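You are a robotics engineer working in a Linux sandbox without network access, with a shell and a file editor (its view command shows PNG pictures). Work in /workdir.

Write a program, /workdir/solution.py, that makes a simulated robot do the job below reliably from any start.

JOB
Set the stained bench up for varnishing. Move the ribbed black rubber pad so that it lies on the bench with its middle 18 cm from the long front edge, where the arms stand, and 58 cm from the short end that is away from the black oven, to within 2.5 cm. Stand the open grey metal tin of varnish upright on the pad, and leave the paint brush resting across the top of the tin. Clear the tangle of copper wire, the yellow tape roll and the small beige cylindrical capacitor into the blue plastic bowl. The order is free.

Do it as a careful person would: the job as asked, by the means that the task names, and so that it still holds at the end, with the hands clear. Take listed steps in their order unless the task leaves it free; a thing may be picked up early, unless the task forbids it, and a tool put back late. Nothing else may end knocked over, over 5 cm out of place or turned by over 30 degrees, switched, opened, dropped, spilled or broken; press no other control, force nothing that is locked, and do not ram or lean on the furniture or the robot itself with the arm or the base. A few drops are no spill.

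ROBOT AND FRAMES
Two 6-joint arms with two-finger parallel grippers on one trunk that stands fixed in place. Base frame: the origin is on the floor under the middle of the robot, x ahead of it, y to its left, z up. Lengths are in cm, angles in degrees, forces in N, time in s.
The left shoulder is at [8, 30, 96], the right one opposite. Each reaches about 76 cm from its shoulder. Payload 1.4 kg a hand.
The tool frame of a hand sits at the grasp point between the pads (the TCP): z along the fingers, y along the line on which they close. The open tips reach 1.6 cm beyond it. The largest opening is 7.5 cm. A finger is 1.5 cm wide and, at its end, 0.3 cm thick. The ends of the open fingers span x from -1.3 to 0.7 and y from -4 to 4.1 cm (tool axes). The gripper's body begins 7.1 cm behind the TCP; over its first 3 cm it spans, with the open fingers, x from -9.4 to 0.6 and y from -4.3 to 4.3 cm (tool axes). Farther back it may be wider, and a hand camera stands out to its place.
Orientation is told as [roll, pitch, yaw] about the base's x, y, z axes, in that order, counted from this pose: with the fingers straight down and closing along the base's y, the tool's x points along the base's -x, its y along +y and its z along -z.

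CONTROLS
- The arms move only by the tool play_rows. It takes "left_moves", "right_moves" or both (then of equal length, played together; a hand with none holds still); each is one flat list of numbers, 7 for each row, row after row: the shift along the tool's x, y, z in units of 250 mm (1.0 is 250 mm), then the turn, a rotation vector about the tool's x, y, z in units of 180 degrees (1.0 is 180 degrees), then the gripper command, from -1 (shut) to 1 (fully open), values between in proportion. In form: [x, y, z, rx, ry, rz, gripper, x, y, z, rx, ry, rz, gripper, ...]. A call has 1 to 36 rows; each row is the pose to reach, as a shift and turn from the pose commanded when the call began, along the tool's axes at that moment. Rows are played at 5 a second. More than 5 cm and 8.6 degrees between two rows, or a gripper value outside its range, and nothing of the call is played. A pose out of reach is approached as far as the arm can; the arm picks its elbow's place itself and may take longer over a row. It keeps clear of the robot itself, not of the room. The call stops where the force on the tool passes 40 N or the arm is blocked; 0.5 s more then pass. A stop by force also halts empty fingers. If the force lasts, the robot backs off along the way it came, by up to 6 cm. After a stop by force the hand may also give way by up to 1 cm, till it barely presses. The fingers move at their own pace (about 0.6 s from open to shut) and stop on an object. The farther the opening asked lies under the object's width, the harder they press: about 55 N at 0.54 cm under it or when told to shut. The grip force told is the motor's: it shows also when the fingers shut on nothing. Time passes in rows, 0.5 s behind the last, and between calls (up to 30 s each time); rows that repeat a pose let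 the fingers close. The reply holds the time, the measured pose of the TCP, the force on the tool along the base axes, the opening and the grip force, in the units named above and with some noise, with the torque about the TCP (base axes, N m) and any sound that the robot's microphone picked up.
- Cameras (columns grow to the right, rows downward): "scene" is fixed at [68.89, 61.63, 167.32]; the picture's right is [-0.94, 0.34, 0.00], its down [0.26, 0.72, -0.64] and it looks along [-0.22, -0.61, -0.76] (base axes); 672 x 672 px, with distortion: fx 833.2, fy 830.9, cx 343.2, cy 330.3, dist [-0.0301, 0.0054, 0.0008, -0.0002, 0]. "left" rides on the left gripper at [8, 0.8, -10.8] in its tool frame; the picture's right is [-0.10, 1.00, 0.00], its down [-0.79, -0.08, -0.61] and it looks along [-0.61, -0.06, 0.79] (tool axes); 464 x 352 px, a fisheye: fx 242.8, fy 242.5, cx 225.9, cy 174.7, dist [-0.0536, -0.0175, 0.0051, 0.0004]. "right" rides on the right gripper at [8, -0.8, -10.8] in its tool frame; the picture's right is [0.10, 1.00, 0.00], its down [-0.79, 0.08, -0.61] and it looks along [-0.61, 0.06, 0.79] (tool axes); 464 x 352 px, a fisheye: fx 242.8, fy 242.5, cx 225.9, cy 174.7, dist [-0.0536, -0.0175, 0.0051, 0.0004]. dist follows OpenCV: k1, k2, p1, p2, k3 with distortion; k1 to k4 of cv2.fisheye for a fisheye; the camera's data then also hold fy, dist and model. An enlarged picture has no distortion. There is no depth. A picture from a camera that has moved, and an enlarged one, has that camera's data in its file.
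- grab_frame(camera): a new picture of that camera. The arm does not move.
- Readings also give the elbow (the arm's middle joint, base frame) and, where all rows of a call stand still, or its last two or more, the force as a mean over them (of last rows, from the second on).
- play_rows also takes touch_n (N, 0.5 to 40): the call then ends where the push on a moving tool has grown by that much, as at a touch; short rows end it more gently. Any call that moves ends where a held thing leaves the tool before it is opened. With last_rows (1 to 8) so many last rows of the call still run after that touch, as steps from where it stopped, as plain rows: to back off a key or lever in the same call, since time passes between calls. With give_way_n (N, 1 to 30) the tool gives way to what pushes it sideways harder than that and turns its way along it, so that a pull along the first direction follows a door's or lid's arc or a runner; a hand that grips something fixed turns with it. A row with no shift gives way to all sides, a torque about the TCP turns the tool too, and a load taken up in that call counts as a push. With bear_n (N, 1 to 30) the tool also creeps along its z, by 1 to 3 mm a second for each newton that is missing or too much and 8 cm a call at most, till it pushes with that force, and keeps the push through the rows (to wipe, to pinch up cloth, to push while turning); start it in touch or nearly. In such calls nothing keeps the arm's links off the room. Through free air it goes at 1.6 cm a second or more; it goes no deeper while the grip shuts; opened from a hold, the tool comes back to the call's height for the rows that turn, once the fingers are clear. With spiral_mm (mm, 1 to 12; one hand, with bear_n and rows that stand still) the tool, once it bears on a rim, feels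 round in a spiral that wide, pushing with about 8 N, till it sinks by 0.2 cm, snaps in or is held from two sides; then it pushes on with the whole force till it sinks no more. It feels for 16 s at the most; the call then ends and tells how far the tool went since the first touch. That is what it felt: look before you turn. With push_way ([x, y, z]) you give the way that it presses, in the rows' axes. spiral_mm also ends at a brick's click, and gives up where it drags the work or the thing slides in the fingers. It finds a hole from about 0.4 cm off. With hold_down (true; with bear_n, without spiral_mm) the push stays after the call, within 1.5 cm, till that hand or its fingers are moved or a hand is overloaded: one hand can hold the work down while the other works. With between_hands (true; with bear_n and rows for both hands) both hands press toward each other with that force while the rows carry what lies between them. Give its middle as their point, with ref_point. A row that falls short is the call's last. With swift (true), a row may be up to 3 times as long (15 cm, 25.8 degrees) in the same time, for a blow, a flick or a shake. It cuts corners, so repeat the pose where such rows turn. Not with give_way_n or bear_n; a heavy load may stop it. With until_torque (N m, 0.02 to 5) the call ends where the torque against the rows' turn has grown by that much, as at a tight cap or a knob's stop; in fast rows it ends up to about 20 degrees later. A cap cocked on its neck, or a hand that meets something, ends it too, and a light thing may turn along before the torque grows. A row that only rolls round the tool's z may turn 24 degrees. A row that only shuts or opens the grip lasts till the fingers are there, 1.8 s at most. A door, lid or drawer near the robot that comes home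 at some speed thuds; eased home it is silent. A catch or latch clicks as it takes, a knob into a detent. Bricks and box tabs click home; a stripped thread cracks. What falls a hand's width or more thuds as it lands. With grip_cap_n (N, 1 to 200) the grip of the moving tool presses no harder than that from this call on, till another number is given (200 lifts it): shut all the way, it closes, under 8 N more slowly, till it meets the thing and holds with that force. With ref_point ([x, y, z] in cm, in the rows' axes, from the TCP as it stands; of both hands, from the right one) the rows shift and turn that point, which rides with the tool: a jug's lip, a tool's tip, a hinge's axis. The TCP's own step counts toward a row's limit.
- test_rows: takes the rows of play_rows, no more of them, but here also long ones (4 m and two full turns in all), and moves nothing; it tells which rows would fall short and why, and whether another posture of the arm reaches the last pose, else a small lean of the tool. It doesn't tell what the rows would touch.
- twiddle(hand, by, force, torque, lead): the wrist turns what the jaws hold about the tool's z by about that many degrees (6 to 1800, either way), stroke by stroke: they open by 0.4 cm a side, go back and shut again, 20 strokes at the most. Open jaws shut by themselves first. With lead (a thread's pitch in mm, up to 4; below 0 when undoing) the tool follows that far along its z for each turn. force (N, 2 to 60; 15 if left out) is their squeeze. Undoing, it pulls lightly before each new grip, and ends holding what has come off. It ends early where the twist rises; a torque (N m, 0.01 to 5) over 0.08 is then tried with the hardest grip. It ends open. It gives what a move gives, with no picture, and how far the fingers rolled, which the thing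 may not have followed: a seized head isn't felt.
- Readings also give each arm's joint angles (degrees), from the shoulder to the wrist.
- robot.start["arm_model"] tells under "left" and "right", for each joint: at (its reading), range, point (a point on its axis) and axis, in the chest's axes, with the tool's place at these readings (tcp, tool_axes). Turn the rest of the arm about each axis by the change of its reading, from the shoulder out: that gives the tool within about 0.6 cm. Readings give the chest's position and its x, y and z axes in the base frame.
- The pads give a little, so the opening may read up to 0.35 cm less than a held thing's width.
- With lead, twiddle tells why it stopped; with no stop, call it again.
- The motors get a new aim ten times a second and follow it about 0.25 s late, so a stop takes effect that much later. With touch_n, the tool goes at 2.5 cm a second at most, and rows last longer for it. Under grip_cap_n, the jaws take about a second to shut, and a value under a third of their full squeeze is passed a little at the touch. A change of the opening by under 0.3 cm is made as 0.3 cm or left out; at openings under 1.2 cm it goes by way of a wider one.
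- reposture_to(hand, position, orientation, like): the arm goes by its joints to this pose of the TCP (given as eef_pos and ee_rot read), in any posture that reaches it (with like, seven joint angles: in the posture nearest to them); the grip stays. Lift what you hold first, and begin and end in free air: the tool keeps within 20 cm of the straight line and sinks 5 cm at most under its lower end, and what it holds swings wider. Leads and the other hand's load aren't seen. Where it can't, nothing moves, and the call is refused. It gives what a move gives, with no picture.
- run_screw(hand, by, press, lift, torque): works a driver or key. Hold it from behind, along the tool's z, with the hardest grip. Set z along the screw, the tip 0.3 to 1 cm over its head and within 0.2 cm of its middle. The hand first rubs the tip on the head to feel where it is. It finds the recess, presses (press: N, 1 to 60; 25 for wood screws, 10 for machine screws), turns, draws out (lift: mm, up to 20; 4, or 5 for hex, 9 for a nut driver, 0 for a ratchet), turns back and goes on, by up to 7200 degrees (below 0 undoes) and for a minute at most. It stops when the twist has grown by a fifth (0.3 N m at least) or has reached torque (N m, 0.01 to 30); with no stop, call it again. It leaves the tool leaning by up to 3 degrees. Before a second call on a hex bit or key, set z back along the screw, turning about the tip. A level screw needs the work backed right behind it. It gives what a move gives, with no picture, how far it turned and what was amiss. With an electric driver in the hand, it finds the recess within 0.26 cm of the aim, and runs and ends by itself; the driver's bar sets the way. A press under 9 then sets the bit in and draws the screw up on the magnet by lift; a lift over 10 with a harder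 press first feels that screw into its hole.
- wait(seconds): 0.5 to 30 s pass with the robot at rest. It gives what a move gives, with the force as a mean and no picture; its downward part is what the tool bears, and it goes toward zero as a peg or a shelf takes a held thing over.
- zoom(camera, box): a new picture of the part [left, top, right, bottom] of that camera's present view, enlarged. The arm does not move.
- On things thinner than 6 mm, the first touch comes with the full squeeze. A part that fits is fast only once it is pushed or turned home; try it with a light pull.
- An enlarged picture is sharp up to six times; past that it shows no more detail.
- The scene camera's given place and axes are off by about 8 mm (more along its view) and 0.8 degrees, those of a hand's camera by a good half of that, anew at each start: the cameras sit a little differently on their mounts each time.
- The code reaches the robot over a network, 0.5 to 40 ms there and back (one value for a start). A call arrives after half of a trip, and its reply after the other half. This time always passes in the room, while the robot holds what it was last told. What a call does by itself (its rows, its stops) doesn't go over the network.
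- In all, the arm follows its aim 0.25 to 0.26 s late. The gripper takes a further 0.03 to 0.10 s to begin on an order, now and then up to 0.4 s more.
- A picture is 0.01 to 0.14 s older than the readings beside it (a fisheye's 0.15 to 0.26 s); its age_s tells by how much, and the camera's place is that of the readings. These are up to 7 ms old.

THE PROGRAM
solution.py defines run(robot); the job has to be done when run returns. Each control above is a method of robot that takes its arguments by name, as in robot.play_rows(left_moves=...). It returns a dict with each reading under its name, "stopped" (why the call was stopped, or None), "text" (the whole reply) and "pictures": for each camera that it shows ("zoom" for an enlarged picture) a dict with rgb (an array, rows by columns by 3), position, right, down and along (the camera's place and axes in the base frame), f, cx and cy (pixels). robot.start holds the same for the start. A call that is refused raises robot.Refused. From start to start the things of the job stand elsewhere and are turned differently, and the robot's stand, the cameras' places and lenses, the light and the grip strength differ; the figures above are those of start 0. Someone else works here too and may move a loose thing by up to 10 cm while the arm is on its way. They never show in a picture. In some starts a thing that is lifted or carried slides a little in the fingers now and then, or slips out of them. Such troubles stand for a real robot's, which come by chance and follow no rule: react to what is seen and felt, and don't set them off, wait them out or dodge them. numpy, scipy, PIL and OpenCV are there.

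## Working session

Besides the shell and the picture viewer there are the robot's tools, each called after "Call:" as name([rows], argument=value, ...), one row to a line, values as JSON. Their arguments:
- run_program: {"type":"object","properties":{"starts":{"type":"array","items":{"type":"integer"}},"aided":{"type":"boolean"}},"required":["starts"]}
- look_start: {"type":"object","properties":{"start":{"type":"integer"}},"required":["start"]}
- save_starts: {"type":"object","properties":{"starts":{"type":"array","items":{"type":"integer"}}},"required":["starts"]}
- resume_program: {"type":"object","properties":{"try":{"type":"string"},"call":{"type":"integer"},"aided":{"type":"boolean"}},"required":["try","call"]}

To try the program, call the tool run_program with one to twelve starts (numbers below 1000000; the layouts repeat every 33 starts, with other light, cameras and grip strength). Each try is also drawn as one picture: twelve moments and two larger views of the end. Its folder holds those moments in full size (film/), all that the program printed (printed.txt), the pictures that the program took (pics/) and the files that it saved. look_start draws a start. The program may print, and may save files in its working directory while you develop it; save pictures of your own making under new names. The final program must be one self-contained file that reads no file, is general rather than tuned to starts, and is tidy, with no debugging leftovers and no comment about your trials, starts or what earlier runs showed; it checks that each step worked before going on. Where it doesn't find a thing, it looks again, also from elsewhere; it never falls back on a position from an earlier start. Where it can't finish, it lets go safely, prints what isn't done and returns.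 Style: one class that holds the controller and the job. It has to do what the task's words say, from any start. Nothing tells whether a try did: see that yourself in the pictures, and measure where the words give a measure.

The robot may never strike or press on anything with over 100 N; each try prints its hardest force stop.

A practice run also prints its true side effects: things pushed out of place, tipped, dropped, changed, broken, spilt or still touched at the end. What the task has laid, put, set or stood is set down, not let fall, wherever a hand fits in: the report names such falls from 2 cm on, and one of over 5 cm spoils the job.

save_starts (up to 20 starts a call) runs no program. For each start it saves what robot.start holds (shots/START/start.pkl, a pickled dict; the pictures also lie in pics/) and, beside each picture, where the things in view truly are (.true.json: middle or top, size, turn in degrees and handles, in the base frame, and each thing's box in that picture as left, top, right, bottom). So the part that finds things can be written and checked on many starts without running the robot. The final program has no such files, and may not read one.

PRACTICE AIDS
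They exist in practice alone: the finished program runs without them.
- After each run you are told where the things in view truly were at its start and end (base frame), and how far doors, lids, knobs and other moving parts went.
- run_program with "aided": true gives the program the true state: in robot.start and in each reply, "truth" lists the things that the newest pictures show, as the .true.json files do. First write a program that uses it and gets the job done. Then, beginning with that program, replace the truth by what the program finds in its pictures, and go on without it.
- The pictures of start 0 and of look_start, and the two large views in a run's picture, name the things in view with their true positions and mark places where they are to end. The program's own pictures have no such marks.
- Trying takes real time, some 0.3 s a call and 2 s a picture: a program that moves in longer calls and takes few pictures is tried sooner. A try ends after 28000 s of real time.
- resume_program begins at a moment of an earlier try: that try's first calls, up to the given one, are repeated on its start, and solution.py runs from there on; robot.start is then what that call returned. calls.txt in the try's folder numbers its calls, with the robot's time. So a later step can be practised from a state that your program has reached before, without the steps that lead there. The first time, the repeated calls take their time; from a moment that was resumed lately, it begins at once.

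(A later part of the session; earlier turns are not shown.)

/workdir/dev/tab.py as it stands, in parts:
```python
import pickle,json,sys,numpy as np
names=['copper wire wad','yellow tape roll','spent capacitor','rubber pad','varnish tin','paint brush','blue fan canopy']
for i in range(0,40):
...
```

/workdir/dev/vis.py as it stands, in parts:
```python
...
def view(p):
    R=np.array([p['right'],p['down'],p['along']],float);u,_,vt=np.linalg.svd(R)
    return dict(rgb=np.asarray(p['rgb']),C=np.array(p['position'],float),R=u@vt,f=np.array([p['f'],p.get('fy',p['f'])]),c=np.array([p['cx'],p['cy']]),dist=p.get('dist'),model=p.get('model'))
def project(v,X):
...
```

View /workdir/dev/a.png

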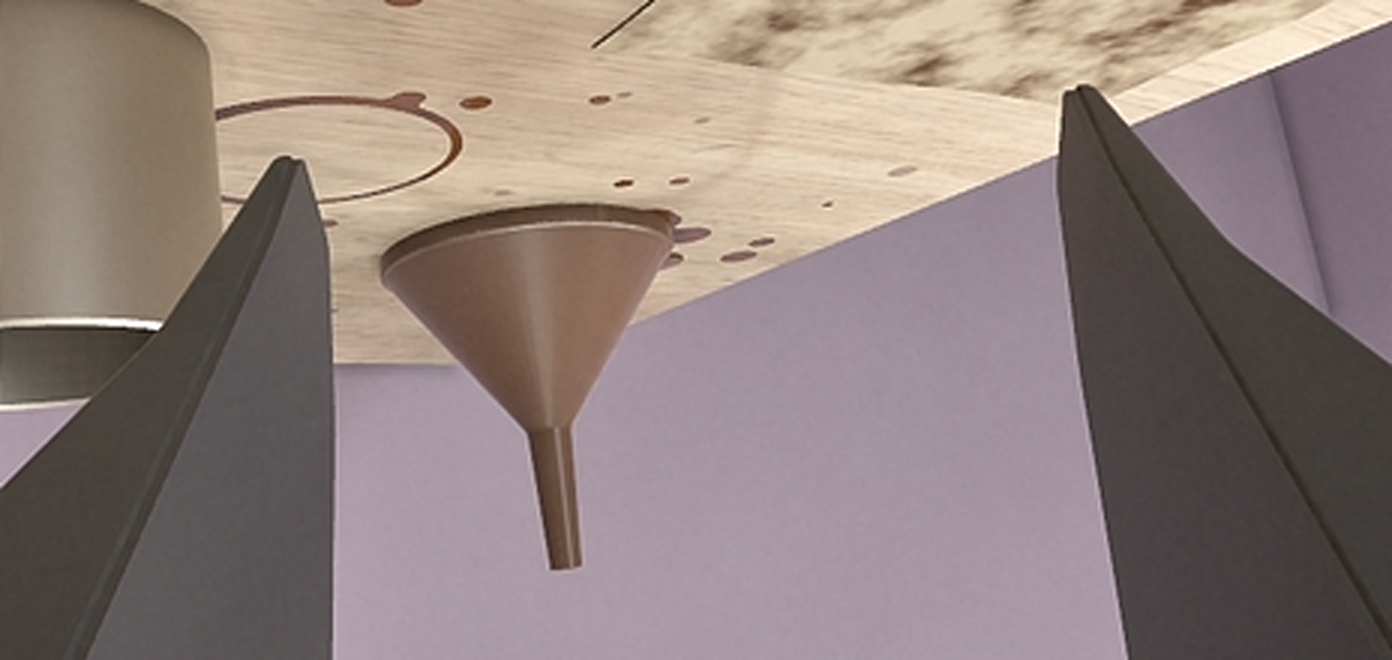

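```bash
mkdir -p /workdir/src; cd /workdir/src; cat > a_head.py <<'E'
"""Sets the stained bench up for varnishing.

The scene camera's picture of the bench top serves as a map. Every hand picture is matched to that map, which tells
where the hand truly is. Things are found by fitting their outlines to the pictures. Grips, places and routes are
chosen from many candidates by reach and clearance. Lengths are in cm, angles in radians, poses are 4 x 4 matrices.
"""
import itertools

import cv2
import numpy as np
from scipy.optimize import least_squares
from scipy.spatial.transform import Rotation

TOP = 90.0  # height of the bench top
GOAL_DEPTH, GOAL_ALONG, GOAL_TOLERANCE = 18.0, 58.0, 2.5
SCRAP = ("tape", "wad", "capacitor")
SIDES = {"left": 1, "right": -1}
DEG = np.pi / 180


# ---------------------------------------------------------------------------------------------------------- geometry

def shift(x, y=None, z=None):
    """Translations, from vectors or from their three components."""
    p = np.asarray(x, float) if y is None else np.stack(np.broadcast_arrays(x, y, z), -1)
    T = np.broadcast_to(np.eye(4), p.shape[:-1] + (4, 4)).copy()
    T[..., :3, 3] = p
    return T


def spin(axis, angle):
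    """Rotations about the x (0), y (1) or z (2) axis."""
    T = shift(np.zeros(np.shape(angle) + (3,)))
    i, j = (axis + 1) % 3, (axis + 2) % 3
    T[..., i, i] = T[..., j, j] = np.cos(angle)
    T[..., j, i], T[..., i, j] = np.sin(angle), -np.sin(angle)
    return T


def nudge(T, step):
    """T shifted by step[:3] and turned about its own origin by the rotation vector step[3:], in outer axes."""
    step = np.asarray(step, float)
    turn = Rotation.from_rotvec(step[..., 3:].reshape(-1, 3)).as_matrix().reshape(step.shape[:-1] + (3, 3))
    out = shift(T[..., :3, 3] + step[..., :3])
    out[..., :3, :3] = turn @ T[..., :3, :3]
    return out


def between(A, B):
    """The step that nudges A to B."""
    turn = B[..., :3, :3] @ np.swapaxes(A[..., :3, :3], -1, -2)
    vector = Rotation.from_matrix(turn.reshape(-1, 3, 3)).as_rotvec().reshape(turn.shape[:-1])
    return np.concatenate([B[..., :3, 3] - A[..., :3, 3], vector], -1)


def apply(T, points):
    return points @ np.swapaxes(T[..., :3, :3], -1, -2) + T[..., None, :3, 3]


def norm(v):
    return np.sqrt(np.einsum("...i,...i", v, v))


def unit(v):
    return v / (norm(v)[..., None] + 1e-9)


def grid(*axes):
    """All combinations of the given values, one per row."""
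    return np.stack(np.meshgrid(*axes, indexing="ij"), -1).reshape(-1, len(axes)).astype(float)


def along(corners, spacing):
    """Evenly spread points on a polyline, and its direction at each."""
    corners = np.asarray(corners, float)
    steps = np.diff(corners, axis=0)
    length = np.r_[0, np.cumsum(norm(steps))]
    count = max(1, round(length[-1] / spacing))
    at = (np.arange(count) + 0.5) * length[-1] / count
    i = np.searchsorted(length, at) - 1
    return corners[i] + unit(steps)[i] * (at - length[i])[:, None], unit(steps)[i]


def box_distance(points, middle, half):
    out = np.abs(points - np.float32(middle)) - np.float32(half)
    return norm(np.maximum(out, 0)) + np.minimum(out.max(-1), 0)


def heading(T):
    return np.arctan2(T[1, 0], T[0, 0])


def tilt(T):
    return np.arccos(np.clip(T[..., 2, 2], -1, 1))


inverse = np.linalg.inv


# ----------------------------------------------------------------------------------------------------------- the arms

UPPER_ARM, FOREARM, WRIST, ELBOW_ZERO = 26.4, 25.23, 7.36, 13.76 * DEG
WRIST_TO_TCP = np.array([4.44, 0, 16.67])
JOINT_LOW = np.array([-145, -88, 2, -88, -88, -118]) * DEG
JOINT_HIGH = np.array([145, 118, 175, 88, 88, 118]) * DEG
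FOLDED = np.array([-15, 85, 60]) * DEG  # shoulder, elbow and wrist with the hand high and drawn in
OPEN = 7.5


def arm_base(side):
    return np.array([6.0, 30.0 * SIDES[side], 96.0])


def forward(side, q):
    """The tool's pose at the joint angles q, and the places of shoulder, elbow and both wrist joints."""
    swing, shoulder, elbow, pitch, yaw, roll = np.moveaxis(q, -1, 0)
    lean = np.stack([0 * swing, shoulder, shoulder + elbow - ELBOW_ZERO, shoulder + elbow + pitch], -1)
    links = np.array([0, UPPER_ARM, FOREARM, WRIST])
    out, up = 2 + np.cumsum(links * np.sin(lean), -1), np.cumsum(links * np.cos(lean), -1)
    places = arm_base(side) + np.stack([out * np.cos(swing)[..., None], out * np.sin(swing)[..., None], up], -1)
    turn = spin(2, swing) @ spin(1, lean[..., 3]) @ spin(0, yaw) @ spin(2, roll)
    return shift(places[..., 3, :]) @ turn @ shift(WRIST_TO_TCP), places


def solve(side, T):
    """The joint angles for a tool pose, and roughly how many cm the arm has to spare there."""
    wrist = T[..., :3, 3] - T[..., :3, :3] @ WRIST_TO_TCP - arm_base(side)
    swing = np.arctan2(wrist[..., 1], wrist[..., 0])
    M = spin(2, -swing) @ T
    lean = (np.arctan2(M[..., 0, 2], M[..., 2, 2]) + np.pi / 4) % (2 * np.pi) - np.pi / 4
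    out, up = norm(wrist[..., :2]) - 2 - WRIST * np.sin(lean), wrist[..., 2] - WRIST * np.cos(lean)
    bend = np.arccos(np.clip((out ** 2 + up ** 2 - UPPER_ARM ** 2 - FOREARM ** 2) / (2 * UPPER_ARM * FOREARM), -1, 1))
    shoulder = np.arctan2(out, up) - np.arctan2(FOREARM * np.sin(bend), UPPER_ARM + FOREARM * np.cos(bend))
    q = np.stack([swing, shoulder, bend + ELBOW_ZERO, lean - shoulder - bend - ELBOW_ZERO,
                  -np.arcsin(np.clip(M[..., 1, 2], -1, 1)), np.arctan2(M[..., 1, 0], M[..., 1, 1])], -1)
    joint_room = np.minimum(q - JOINT_LOW, JOINT_HIGH - q).min(-1) / DEG * 0.3
    return q, np.minimum(joint_room, UPPER_ARM + FOREARM - np.hypot(out, up))


def pointing(turn, lean, roll=0.0):
    """Fingers down, leaning away from the camera about their closing line, which slopes by roll."""
    return spin(2, turn) @ spin(0, roll) @ spin(1, np.pi - np.asarray(lean))


def hand_parts(opening):
    """Points on both fingers, on the gripper's body and on the camera with its stalk, in tool axes."""
    tip = [(0.6, 0, 1.6), (-0.5, 0, 1.6), (0.6, 0.3, 1.6), (-0.5, 0.3, 1.6)]
    edges = [[(0.6, 0, 1.6), (0.7, 0, -6.5)],
             [(0.6, 0.3, 1.6), (0.7, 0.7, -0.6), (0.7, 2.4, -5.2), (0.7, 2.4, -7)],
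             [(-0.5, 0, 1.6), (-2.3, 0, -0.6), (-5.6, 0, -3.8), (-9.4, 0, -5.2)],
             [(-0.5, 0.3, 1.6), (-2.3, 0.7, -0.6), (-4, 2.4, -5.2), (-9.4, 1.6, -5.4)]]
    finger = np.vstack([tip] + [along(edge, 1.2)[0] for edge in edges]) + [0, opening / 2, 0]
    plate = along([(0.7, 4.5, -7), (0.7, -4.5, -7), (-9.7, -4.5, -7), (-9.7, 4.5, -7), (0.7, 4.5, -7)], 1.4)[0]
    body = np.vstack([plate, grid([-9.7, 0.7], [-4.5, 4.5], [-7, -8.5]), grid([-8, -1.4], [-2.4, 2.4], [-12, -17])])
    stalk = along([(-1, 0, -12.2), (8, 0, -11.8)], 1.5)[0]
    lens = [(x, y, z) for x, z in ((7.2, -11.4), (8.9, -10.2), (10.3, -11.8), (8.6, -13.1)) for y in (-2, 0, 2)]
    return finger, finger * [1, -1, 1], body, np.vstack([stalk + [0.4, 0, 0.4], lens])


# --------------------------------------------------------------------------------------------------------- the things

# Colours as ranges of (log brightness, log red/green, log green/blue), relative to the bench's wood.
PAINTS = {
    "wood": ((-0.55, -0.10, -0.14), (0.45, 0.12, 0.16)),
    "blue": ((-2.2, -1.6, -1.3), (0.0, -0.35, -0.35)),
    "yellow": ((-1.3, -0.15, 0.5), (0.2, 0.08, 2.0)),
    "black": ((-3.0, -0.22, -0.30), (-0.85, 0.0, 0.02)),
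    "bristle": ((-3.0, -0.12, -0.25), (-0.75, 0.12, 0.08)),
    "steel": ((-1.2, -0.22, -0.45), (0.5, 0.0, -0.06)),
    "handle": ((-0.7, 0.03, 0.03), (0.15, 0.25, 0.30)),
    "tin": ((-1.6, -0.14, -0.18), (0.3, 0.05, 0.12)),
    "beige": ((-0.8, -0.10, -0.09), (0.15, -0.01, 0.08)),
    "copper": ((-1.6, 0.14, -0.02), (0.1, 0.8, 0.6)),
}
PAINT_INDEX = {name: i for i, name in enumerate(PAINTS)}
PAINT_LOW, PAINT_HIGH = np.float32(list(PAINTS.values())).transpose(1, 0, 2)
PAINT_SLACK = np.float32([0.25, 0.05, 0.07])
OUTLINE, CREASE, FACE = 0, 1, 2
UP = np.array([0.0, 0.0, 1.0])


def marks(points, tangents, normals, other_normals, paint, kind=OUTLINE):
    """Samples of a model: on an edge between two faces with the given normals, or (FACE) inside its outline."""
    columns = np.broadcast_arrays(*(np.atleast_2d(c) for c in (points, tangents, normals, other_normals)))
    return np.hstack(columns + type(columns)([np.tile([PAINT_INDEX[paint], kind], (len(columns[0]), 1))]))


def lathe(profile, facets, paint):
    """Marks of a round body whose side runs through the (radius, height) pairs, from the bottom up."""
    profile = np.array([(0, profile[0][1])] + profile + [(0, profile[-1][1])], float)
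    normals = unit(np.diff(profile, axis=0))[:, ::-1] * [1, -1]
    angles, half = np.arange(facets) * 2 * np.pi / facets, np.pi / facets

    def ring(pair, extra=0.0):
        return np.c_[pair[0] * np.cos(angles + extra), pair[0] * np.sin(angles + extra), np.full(facets, pair[1])]

    last = len(profile) - 2
    rows = [marks(ring(profile[i]), ring((1, 0), np.pi / 2), ring(normals[i - 1]), ring(normals[i]), paint,
                  CREASE if i == last else OUTLINE) for i in range(1, last + 1)]
    for i in range(1, last):
        for point, way in zip(*along(profile[i:i + 2], 2 * half * profile[:, 0].max())):
            rows.append(marks(ring(point), ring(way), ring(normals[i], -half), ring(normals[i], half), paint))
    return np.vstack(rows)


def slab(outline, low, high, paint, spacing=0.9):
    """Marks of a flat body along a part of its outline, which runs anticlockwise."""
    points, ways = along(np.c_[outline, np.zeros(len(outline))], spacing)
    out = np.cross(ways, UP)
    return np.vstack([marks(points + low * UP, ways, -UP, out, paint), marks(points + high * UP, ways, out, UP, paint)])


def faces(points, paint):
    return marks(points, UP, UP, UP, paint, FACE)


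def both_sides(half):
    """An anticlockwise outline from its half at negative y."""
    return half + [(x, -y) for x, y in reversed(half)]


def finger_marks():
    edge = [(-1.9, 3.75, -0.4), (-1.3, 3.75, 0.45), (-0.4, 3.75, 1.55), (0.55, 3.75, 1.58), (0.6, 3.95, 1.6),
            (0.6, 4.07, 1.4), (0.6, 4.43, -0.6), (0.6, 4.95, -2.0)]
    points, ways = along(edge, 0.15)
    out = unit(points - [0.3, 3.9, 0.2])
    return np.vstack([marks(points * m, ways * m, out * m, np.array([1.0, 0, 0]), "black", CREASE)
                      for m in ([1, 1, 1], [1, -1, 1])])


def lying(rows, radius, length):
    """The marks of a round body, laid on its side along x."""
    T = shift(-length / 2, 0, radius) @ spin(1, np.pi / 2)
    turned = (rows[:, 3:12].reshape(-1, 3) @ T[:3, :3].T).reshape(-1, 9)
    return np.hstack([apply(T, rows[:, :3]), turned, rows[:, 12:]])


BOWL_FLOOR, BOWL_SIDE = 0.4, [(3.9, 0.0), (6.5, 3.6), (7.35, 8.0)]
PAD_HEIGHT, TIN_HEIGHT, TIN_WALL, BRUSH_BALANCE = 1.4, 7.5, 4.35, 2.2
HANDLE = [(-11, 0), (-10.5, -0.95), (-9.5, -1.4), (-8, -1.55), (-6, -1.4), (-3, -1.0), (-2, -1.15), (0, -2.0),
          (2.2, -2.45)]
TAPE_MARKS = lathe([(2.0, 0), (2.0, 1.8)], 20, "yellow")
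CAPACITOR_MARKS = np.vstack([lathe([(1.4, 0), (1.4, 4.8)], 16, "beige"), faces(grid([0], [0], range(1, 5)), "beige")])

# Each shape stands on its own z = 0. Its marks are fitted to pictures; a fit counts from the score "sure" on. "turns"
# is the angle after which it looks the same. Its boxes, drums and shell are what the hand keeps clear of.
SHAPES = {
    "bowl": dict(marks=lathe(BOWL_SIDE, 36, "blue"), turns=0, step=1.2, sure=0.5, shell=[(0, 0.2)] + BOWL_SIDE),
    "tin": dict(marks=lathe([(4.4, 0), (4.5, TIN_HEIGHT)], 32, "tin"), turns=0, step=0.7, sure=0.5,
                shell=[(TIN_WALL, 0), (TIN_WALL, TIN_HEIGHT - 0.15)], drums=[(TIN_WALL, 4.0)]),
    "pad": dict(marks=np.vstack([slab(both_sides([(-6, 0), (-6, -2.7), (-5.7, -3), (5.7, -3), (6, -2.7), (6, 0)]),
                                      0.2, 1.1, "black"), faces(grid([-4, -2, 0, 2, 4], [-1.5, 1.5], [1]), "black")]),
                turns=180, step=1.0, sure=0.55, boxes=[((0, 0, 0.7), (6, 3, 0.7))]),
    "brush": dict(marks=np.vstack([slab(both_sides(HANDLE[::-1])[::-1], 0.55, 1.1, "handle", 1.3),
                                   slab([(2.2, -2.5), (5.8, -2.5)], 0.4, 1.3, "steel"),
                                   slab([(5.8, 2.5), (2.2, 2.5)], 0.4, 1.3, "steel"),
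                                   slab([(5.8, -2.55), (11, -2.55), (11, 2.55), (5.8, 2.55)], 0.3, 1.3, "bristle"),
                                   marks(grid([5.8], range(-2, 3), [1.6]), (0, 1, 0), (-1, 0, 0), UP, "bristle", CREASE),
                                   marks(grid([2.2], range(-2, 3), [1.6]), (0, 1, 0), (-1, 0, 0), UP, "steel", CREASE),
                                   faces(grid([-8, -6, -4, -2, 0], [0], [1]), "handle")]),
                  turns=360, step=1.0, sure=0.48,
                  boxes=[((-6.3, 0, 0.85), (4.7, 1.55, 0.85)), ((4.7, 0, 0.85), (6.3, 2.55, 0.85))]),
    "tape": dict(marks=TAPE_MARKS, turns=0, step=0.5, sure=0.5, drums=[(2.0, 1.8)]),
    "tape on edge": dict(marks=lying(TAPE_MARKS, 2.0, 1.8), turns=180, step=0.5, sure=0.55,
                         boxes=[((0, 0, 2), (0.9, 2, 2))]),
    "capacitor": dict(marks=CAPACITOR_MARKS, turns=0, step=0.4, sure=0.45, drums=[(1.4, 5.5)]),
    "capacitor lying": dict(marks=lying(CAPACITOR_MARKS, 1.4, 4.8), turns=180, step=0.5, sure=0.5,
                            boxes=[((0, 0, 1.4), (2.9, 1.4, 1.4))]),
    "wad": dict(marks=slab([(1.5 * np.cos(a), 1.05 * np.sin(a)) for a in np.linspace(0, 2 * np.pi, 17)], 0.3, 0.8,
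                           "copper", 0.5), turns=180, step=0.5, sure=0.3, boxes=[((0, 0, 0.55), (1.6, 1.1, 0.55))]),
    "fingers": dict(marks=finger_marks(), turns=0, step=0.3, sure=0.4),
}
# The shapes that each thing can take, in the order in which the things are looked for.
THINGS = {"bowl": ["bowl"], "tape": ["tape", "tape on edge"], "tin": ["tin"], "pad": ["pad"], "brush": ["brush"],
          "wad": ["wad"], "capacitor": ["capacitor", "capacitor lying"]}


def distance_to(shape, T, points):
    """The signed distance of points from a shape at the pose T."""
    shape = SHAPES[shape]
    local = (points - np.float32(T[:3, 3])) @ np.float32(T[:3, :3])
    section = np.stack([norm(local[..., :2]), local[..., 2]], -1)
    found = [box_distance(local, middle, half) for middle, half in shape.get("boxes", [])]
    found += [box_distance(section, (0, high / 2), (radius, high / 2)) for radius, high in shape.get("drums", [])]
    for a, b in itertools.pairwise(np.float32(shape.get("shell", []))):
        part = np.clip((section - a) @ (b - a) / ((b - a) @ (b - a)), 0, 1)
        found.append(norm(section - a - part[..., None] * (b - a)) - 0.15)
    return np.min(found, axis=0)


def grips(shape):
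    """Ways to take a shape: tool poses in its own axes, the opening to come with, the width held, and a cost."""
    turns, leans = np.arange(0, 360, 10) * DEG, np.arange(-20, 58, 3) * DEG
    if shape == "tin":
        turn, lean, wall = grid(turns, np.arange(0, 72, 3) * DEG, [-1, 1]).T
        deep = np.interp(lean, [30 * DEG, 70 * DEG], [2.2, 1.5])
        middle = shift(0, wall * TIN_WALL, 0) @ shift(0.3 * deep * np.tan(lean), 0, 0)
        T = spin(2, turn) @ middle @ pointing(0, lean) @ shift(-0.1, 0, -1.1)
        return with_tips_at(T, 0.3, TIN_HEIGHT - deep), 3.6 + 0 * lean, 0.3 + 0 * lean, 0 * lean
    both, quarter = [0, np.pi], np.arange(4) * np.pi / 2
    # Each spot: place along x, ways to turn the hand, slopes of its closing line, width, height of the tips, cost.
    spots = {
        "pad": [(x, both, [0], 6.0, 0.25, 0.04 * x * x) for x in (-4.5, -3, -1.5, 0, 1.5, 3, 4.5)],
        "brush": [(x, both, [-12, -6, 0, 6, 12], width, 0.45, cost)
                  for x, width, cost in ((3.4, 5.0, 0), (-3.5, 2.1, 0.8), (-5.5, 2.7, 1.0), (-8, 3.1, 1.6))],
        "tape": [(0, turns, [-8, 0, 8], 4.0, 0.25, 0)],
        "tape on edge": [(0, quarter[1::2], [-10, 0, 10], 1.8, 1.5, 0)],
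        "capacitor": [(0, turns, [-10, 0, 10], 2.8, 2.4, 0)],
        "capacitor lying": [(0, both, [-20, -10, 0, 10, 20], 2.8, 0.4, 0)],
        "wad": [(0, quarter[::2], [-8, 0, 8], 2.2, 0.15, 0), (0, quarter[1::2], [-8, 0, 8], 3.2, 0.15, 0.3),
                (0, turns, [0], 2.8, 0.15, 0.8)],
    }[shape]
    found = []
    for x, ways, slopes, width, tips, cost in spots:
        turn, lean, roll = grid(ways, leans, np.array(slopes) * DEG).T
        opening = min(OPEN, width + 2.8)
        T = shift(x, 0, 0) @ pointing(turn, lean, roll) @ shift(-0.1, 0, -1.1)
        found.append((with_tips_at(T, opening, tips), opening + 0 * lean, width + 0 * lean, cost + 8 * np.abs(roll)))
    return tuple(np.concatenate(column) for column in zip(*found))


def with_tips_at(T, opening, height):
    tips = grid([-0.5, 0.6], [-opening / 2, opening / 2], [1.6])
    return shift(0, 0, height - apply(T, tips)[..., 2].min(-1)) @ T


# ----------------------------------------------------------------------------------------------------------- pictures

def make_view(picture):
    """A picture with its lens and its camera's pose."""
    pose = shift(picture["position"])
    axes = np.array([picture["right"], picture["down"], picture["along"]], float).T
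    pose[:3, :3] = Rotation.from_matrix(axes).as_matrix()
    return dict(rgb=np.asarray(picture["rgb"]), pose=pose, model=picture.get("model"), dist=picture.get("dist"),
                f=np.array([picture["f"], picture.get("fy", picture["f"])]), c=np.array([picture["cx"], picture["cy"]]))


def lens(view, points):
    """The pixels of points that are given in the camera's axes."""
    k, flat = view["dist"], points[..., :2]
    if view["model"] == "fisheye":
        radius = norm(flat) + 1e-9
        angle = np.minimum(np.arctan2(radius, points[..., 2]), 1.35)
        flat = flat * (angle * np.polyval([*k[::-1], 1], angle ** 2) / radius)[..., None]
    else:
        flat = flat / np.maximum(points[..., 2:], 0.5)
        if view["model"] == "radial":
            square = np.minimum(norm(flat) ** 2, 1.5)[..., None]
            skew = np.array([k[3], k[2]])
            flat = flat * (np.polyval([k[4], k[1], k[0], 1], square) + 2 * (flat @ skew)[..., None]) + skew * square
    return flat * view["f"] + view["c"]


def project(view, points):
    return lens(view, (points - view["pose"][:3, 3]) @ view["pose"][:3, :3])


def rays(view, pixels):
    """The directions of pixels in the camera's axes."""
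    matrix = np.array([[view["f"][0], 0, view["c"][0]], [0, view["f"][1], view["c"][1]], [0, 0, 1]])
    undistort = cv2.fisheye.undistortPoints if view["model"] == "fisheye" else cv2.undistortPoints
    flat = undistort(np.reshape(pixels, (-1, 1, 2)).astype(float), matrix, view["dist"])[:, 0]
    return unit(np.c_[flat, np.ones(len(flat))]).reshape(np.shape(pixels)[:-1] + (3,))


def on_bench(pose, directions):
    """Where directions from a camera meet the plane of the bench top."""
    directions = directions @ pose[:3, :3].T
    return pose[:3, 3] + directions * ((TOP - pose[2, 3]) / np.minimum(directions[..., 2:], -1e-3))


def pixel_grid(height, width):
    return np.stack(np.meshgrid(np.arange(width), np.arange(height)), -1).astype(np.float32)


def sample(image, pixels, mode=cv2.INTER_LINEAR):
    """The image's values at any array of pixels; zero outside it."""
    flat = np.float32(pixels).reshape(-1, 2)
    count = len(flat)
    flat = np.concatenate([flat, np.zeros((2048 - count % 2048, 2), np.float32)]).reshape(-1, 2048, 2)
    values = cv2.remap(image, flat, None, mode).reshape((-1,) + image.shape[2:])
    return values[:count].reshape(pixels.shape[:-1] + image.shape[2:])


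def blur(image, sigma):
    return cv2.GaussianBlur(image, (0, 0), sigma)


def band_pass(image, valid, fine, coarse):
    valid = valid.astype(np.float32)
    low, high = (blur(image * valid, s) / (blur(valid, s) + 1e-4) for s in (coarse, fine))
    return (high - low) * valid


def tones(rgb):
    """Log brightness, log red/green and log green/blue of each pixel."""
    red, green, blue = cv2.split(np.log(rgb.astype(np.float32) + 8))
    return cv2.merge([(red + green + blue) / 3, red - green, green - blue])


def likeness(colours, paint):
    """How well colours suit a paint (given by its index), from 0 to 1."""
    excess = np.maximum(np.maximum(PAINT_LOW[paint] - colours, colours - PAINT_HIGH[paint]), 0) / PAINT_SLACK
    return np.exp(-np.einsum("...i,...i", excess, excess))


def tangle(view):
    """How much each spot looks like a tangle of copper wire: reddish, with thin light and dark lines."""
    if "tangle" not in view:
        light, kernel = view["colours"][..., 0], cv2.getStructuringElement(cv2.MORPH_ELLIPSE, (7, 7))
        bright, dark = (blur(cv2.morphologyEx(light, op, kernel), 3) for op in (cv2.MORPH_TOPHAT, cv2.MORPH_BLACKHAT))
        ridges = np.sqrt(np.maximum(bright * dark, 0))
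        reddish = blur(likeness(view["colours"], PAINT_INDEX["copper"]), 2.5)
        view["tangle"] = np.clip((ridges - 0.05) / 0.15, 0, 1.3) * np.clip(1.6 * reddish, 0, 1)
    return view["tangle"]


def evidence(shape, poses, view, spread):
    """For each pose of a shape: the share of its marks that a view confirms, and the share that it can see."""
    rows = np.float32(SHAPES[shape]["marks"])
    points, tangents, normals, others = rows[:, :12].reshape(-1, 4, 3).transpose(1, 0, 2)
    paint, kind = rows[:, 12].astype(int), rows[:, 13]
    local = np.float32(inverse(view["pose"]) @ poses)
    eye = -np.einsum("nji,nj->ni", local[:, :3, :3], local[:, :3, 3])
    front, other = (eye @ n.T > np.sum(n * points, 1) for n in (normals, others))
    active = (front != other) | (front & (kind == CREASE)) | (kind == FACE)
    i, j = np.nonzero(active)
    sight = points[j] - eye[i]
    distance = norm(sight)
    across = unit(np.cross(tangents[j], sight))
    across *= (np.sign(np.sum(across * normals[j], 1)) * (kind[j] != FACE)
               * np.maximum(spread, 1.2 * distance / np.float32(view["f"][0])))[:, None]
    sight, across = (np.einsum("nij,nj->ni", local[i, :3, :3], v) for v in (sight, across))
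    inner, outer = lens(view, sight - across), lens(view, sight + across)
    seen = np.minimum(*(sample(view["free"], p, cv2.INTER_NEAREST) for p in (inner, outer))) > distance
    if shape == "wad":
        value = sample(tangle(view), inner) - sample(tangle(view), outer)
    else:
        inside, outside = sample(view["colours"], inner), sample(view["colours"], outer)
        contrast = norm((inside - outside) * np.float32([1, 2, 2]))
        value = likeness(inside, paint[j]) * np.where(kind[j] == FACE, 0.7, contrast / (contrast + 0.12))
    count = active.sum(1) + 1e-6
    return np.bincount(i, value * seen, len(poses)) / count, np.bincount(i, seen, len(poses)) / count


def score(shape, poses, views, spread):
    """How well the views bear out each pose of a shape; sharp views count most, and a mostly hidden pose fails."""
    if len(poses) > 4000:
        return np.concatenate([score(shape, part, views, spread) for part in np.array_split(poses, len(poses) // 2000)])
    spread = max(spread, 0.45) if shape == "wad" else spread
    confirmed = seen = best = 0
    for view in views:
        sharpness = view["f"][0] / norm(poses[:, :3, 3] - view["pose"][:3, 3])
        weight = np.minimum(1, sharpness / (20 if shape == "wad" else 12)) ** 2
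        share, visible = evidence(shape, poses, view, spread)
        confirmed, seen = confirmed + weight * share, seen + weight * visible
        best = np.maximum(best, weight * (visible > 0))
    return confirmed / np.maximum(seen, 0.6 * best + 0.05)


def refine(shape, pose, views, scatter, rng, pull=0.0):
    """The best pose near the given one, and its score. scatter tells how far each of the six freedoms may go."""
    scatter = np.array(scatter, float)
    mean, cover = np.zeros(6), np.eye(6)
    reach = min(scatter[:3].max(), 1.5 * SHAPES[shape]["step"])
    for spread in np.maximum(reach * 0.75 ** np.arange(12), 0.1):
        draws = np.vstack([mean, rng.multivariate_normal(mean, cover, 160)])
        rating = score(shape, nudge(pose, draws * scatter), views, spread) - pull * np.sum(draws ** 2, 1)
        best = draws[np.argsort(-rating)[:20]]
        cover = 0.7 * (best - mean).T @ (best - mean) / len(best) + 0.15 * cover + 1e-5 * np.eye(6)
        mean = best.mean(0)
    pose = nudge(pose, mean * scatter)
    return pose, score(shape, pose[None], views, 0.14)[0]


def straight_edge(points, normals, way, slack):
    """The longest straight line through edge points whose outward normal is within slack of the direction way."""
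    best = np.zeros(len(points), bool)
    for angle in way + np.arange(-slack, slack + 1e-6, 0.5 * DEG):
        normal = np.array([np.cos(angle), np.sin(angle)])
        suits, offsets = normals @ normal > 0.9, points @ normal
        if suits.sum() > best.sum():
            counts, bounds = np.histogram(offsets[suits], np.arange(-200, 200, 0.3))
            near = suits & (np.abs(offsets - bounds[np.argmax(np.convolve(counts, [1, 1, 1], "same"))] - 0.15) < 0.45)
            best = near if near.sum() > best.sum() else best
    return points[best]

E
```

```text
(no output)
```

```bash
cd /workdir; ls; ls dev src runs; wc -l src/* dev/*.py; cat solution.py
```

```text
dev
pics
runs
shots
solution.py
src
start0
summ.py
dev:
__pycache__
a.png
b.png
core.py
kin.py
m0.png
m1.png
m2.png
m3.png
m4.png
m5.png
mean_left.png
mean_right.png
mont.py
t1.py
t2.py
t3.py
t4.py
t5.py
t6.py
t7.py
tab.py
vis.py

runs:
003_start0
004_start1
005_start3

src:
a_head.py
  487 src/a_head.py
   63 dev/core.py
   40 dev/kin.py
   12 dev/mont.py
   21 dev/t1.py
    8 dev/t2.py
   14 dev/t3.py
   15 dev/t4.py
   27 dev/t5.py
   25 dev/t6.py
   22 dev/t7.py
   16 dev/tab.py
   96 dev/vis.py
  846 total
import sys; sys.path.insert(0,'/workdir/dev')
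from core import *
from vis import *
def run(robot):
    sys.stdout=open('out.txt','w')
    e=Ex(robot);sc=view(robot.start['pictures']['scene'])
    for side,sg in (('left',1),('right',-1)):
        p,R=e.pose(side)
        if p[2]<100: e.line(side,np.array([p[0]-1,p[1],102.]))
        e.goq(side,np.radians([90*sg,-30,105,75,0,0]))
    e.call('grab_frame',camera='scene')
    for y in (0,224,448):
        for x in (0,224,448): e.call('zoom',camera='scene',box=[x,y,x+224,y+224])
    side='left';e.goq(side,np.radians([0,10,80,70,0,0]))
    p=np.array([45,8,104.]);d=p+[0,0,8]-sc['C'];d/=np.linalg.norm(d)
    z=np.array([.5,0,-1.]);z-=d*(d@z);z/=np.linalg.norm(z)
    for y,g in ((d,1),(np.cross(z,d),1),(np.cross(z,d),-1),(-np.cross(z,d),1)):
        R=np.c_[np.cross(y,z),y,z];q,m=ik(side,p,R)
        if m<0: R=np.c_[-np.cross(y,z),-y,z];q,m=ik(side,p,R)
        e.g[side]=g;e.go(side,p,R);e.line(side,p,R,hold=4)
        u=project(sc,p-z*10)
        e.call('grab_frame',camera=side);e.call('zoom',camera='scene',box=[int(u[0]-170),int(u[1]-170),int(u[0]+170),int(u[1]+170)])
    e.g[side]=1
    e.go(side,[44,3,104],ori(-35,15));e.call('grab_frame',camera=side)
    e.call('zoom',camera=side,box=[130,80,330,232])
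    e.g[side]=-1;e.line(side,np.array([44,3,93.]),hold=3);e.call('grab_frame',camera=side)
    e.call('zoom',camera=side,box=[130,80,330,232])
    for i in range(12):
        r=e.line(side,e.pose(side)[0]-[0,0,.4],hold=2);print(r['left_eef_pos'],r['left_ee_rot'],r['left_ft_force'],r['stopped'])
        if r['stopped'] or abs(r['left_ft_force'][2])>25: break
    e.call('grab_frame',camera=side)
    e.line(side,np.array([44,3,95.]))
    r=e.line(side,e.pose(side)[0]-[0,0,6],touch_n=6,step=1);print(r['text'])
    e.line(side,np.array([44,3,100.]))
    e.save();sys.stdout.close();sys.stdout=sys.__stdout__
```

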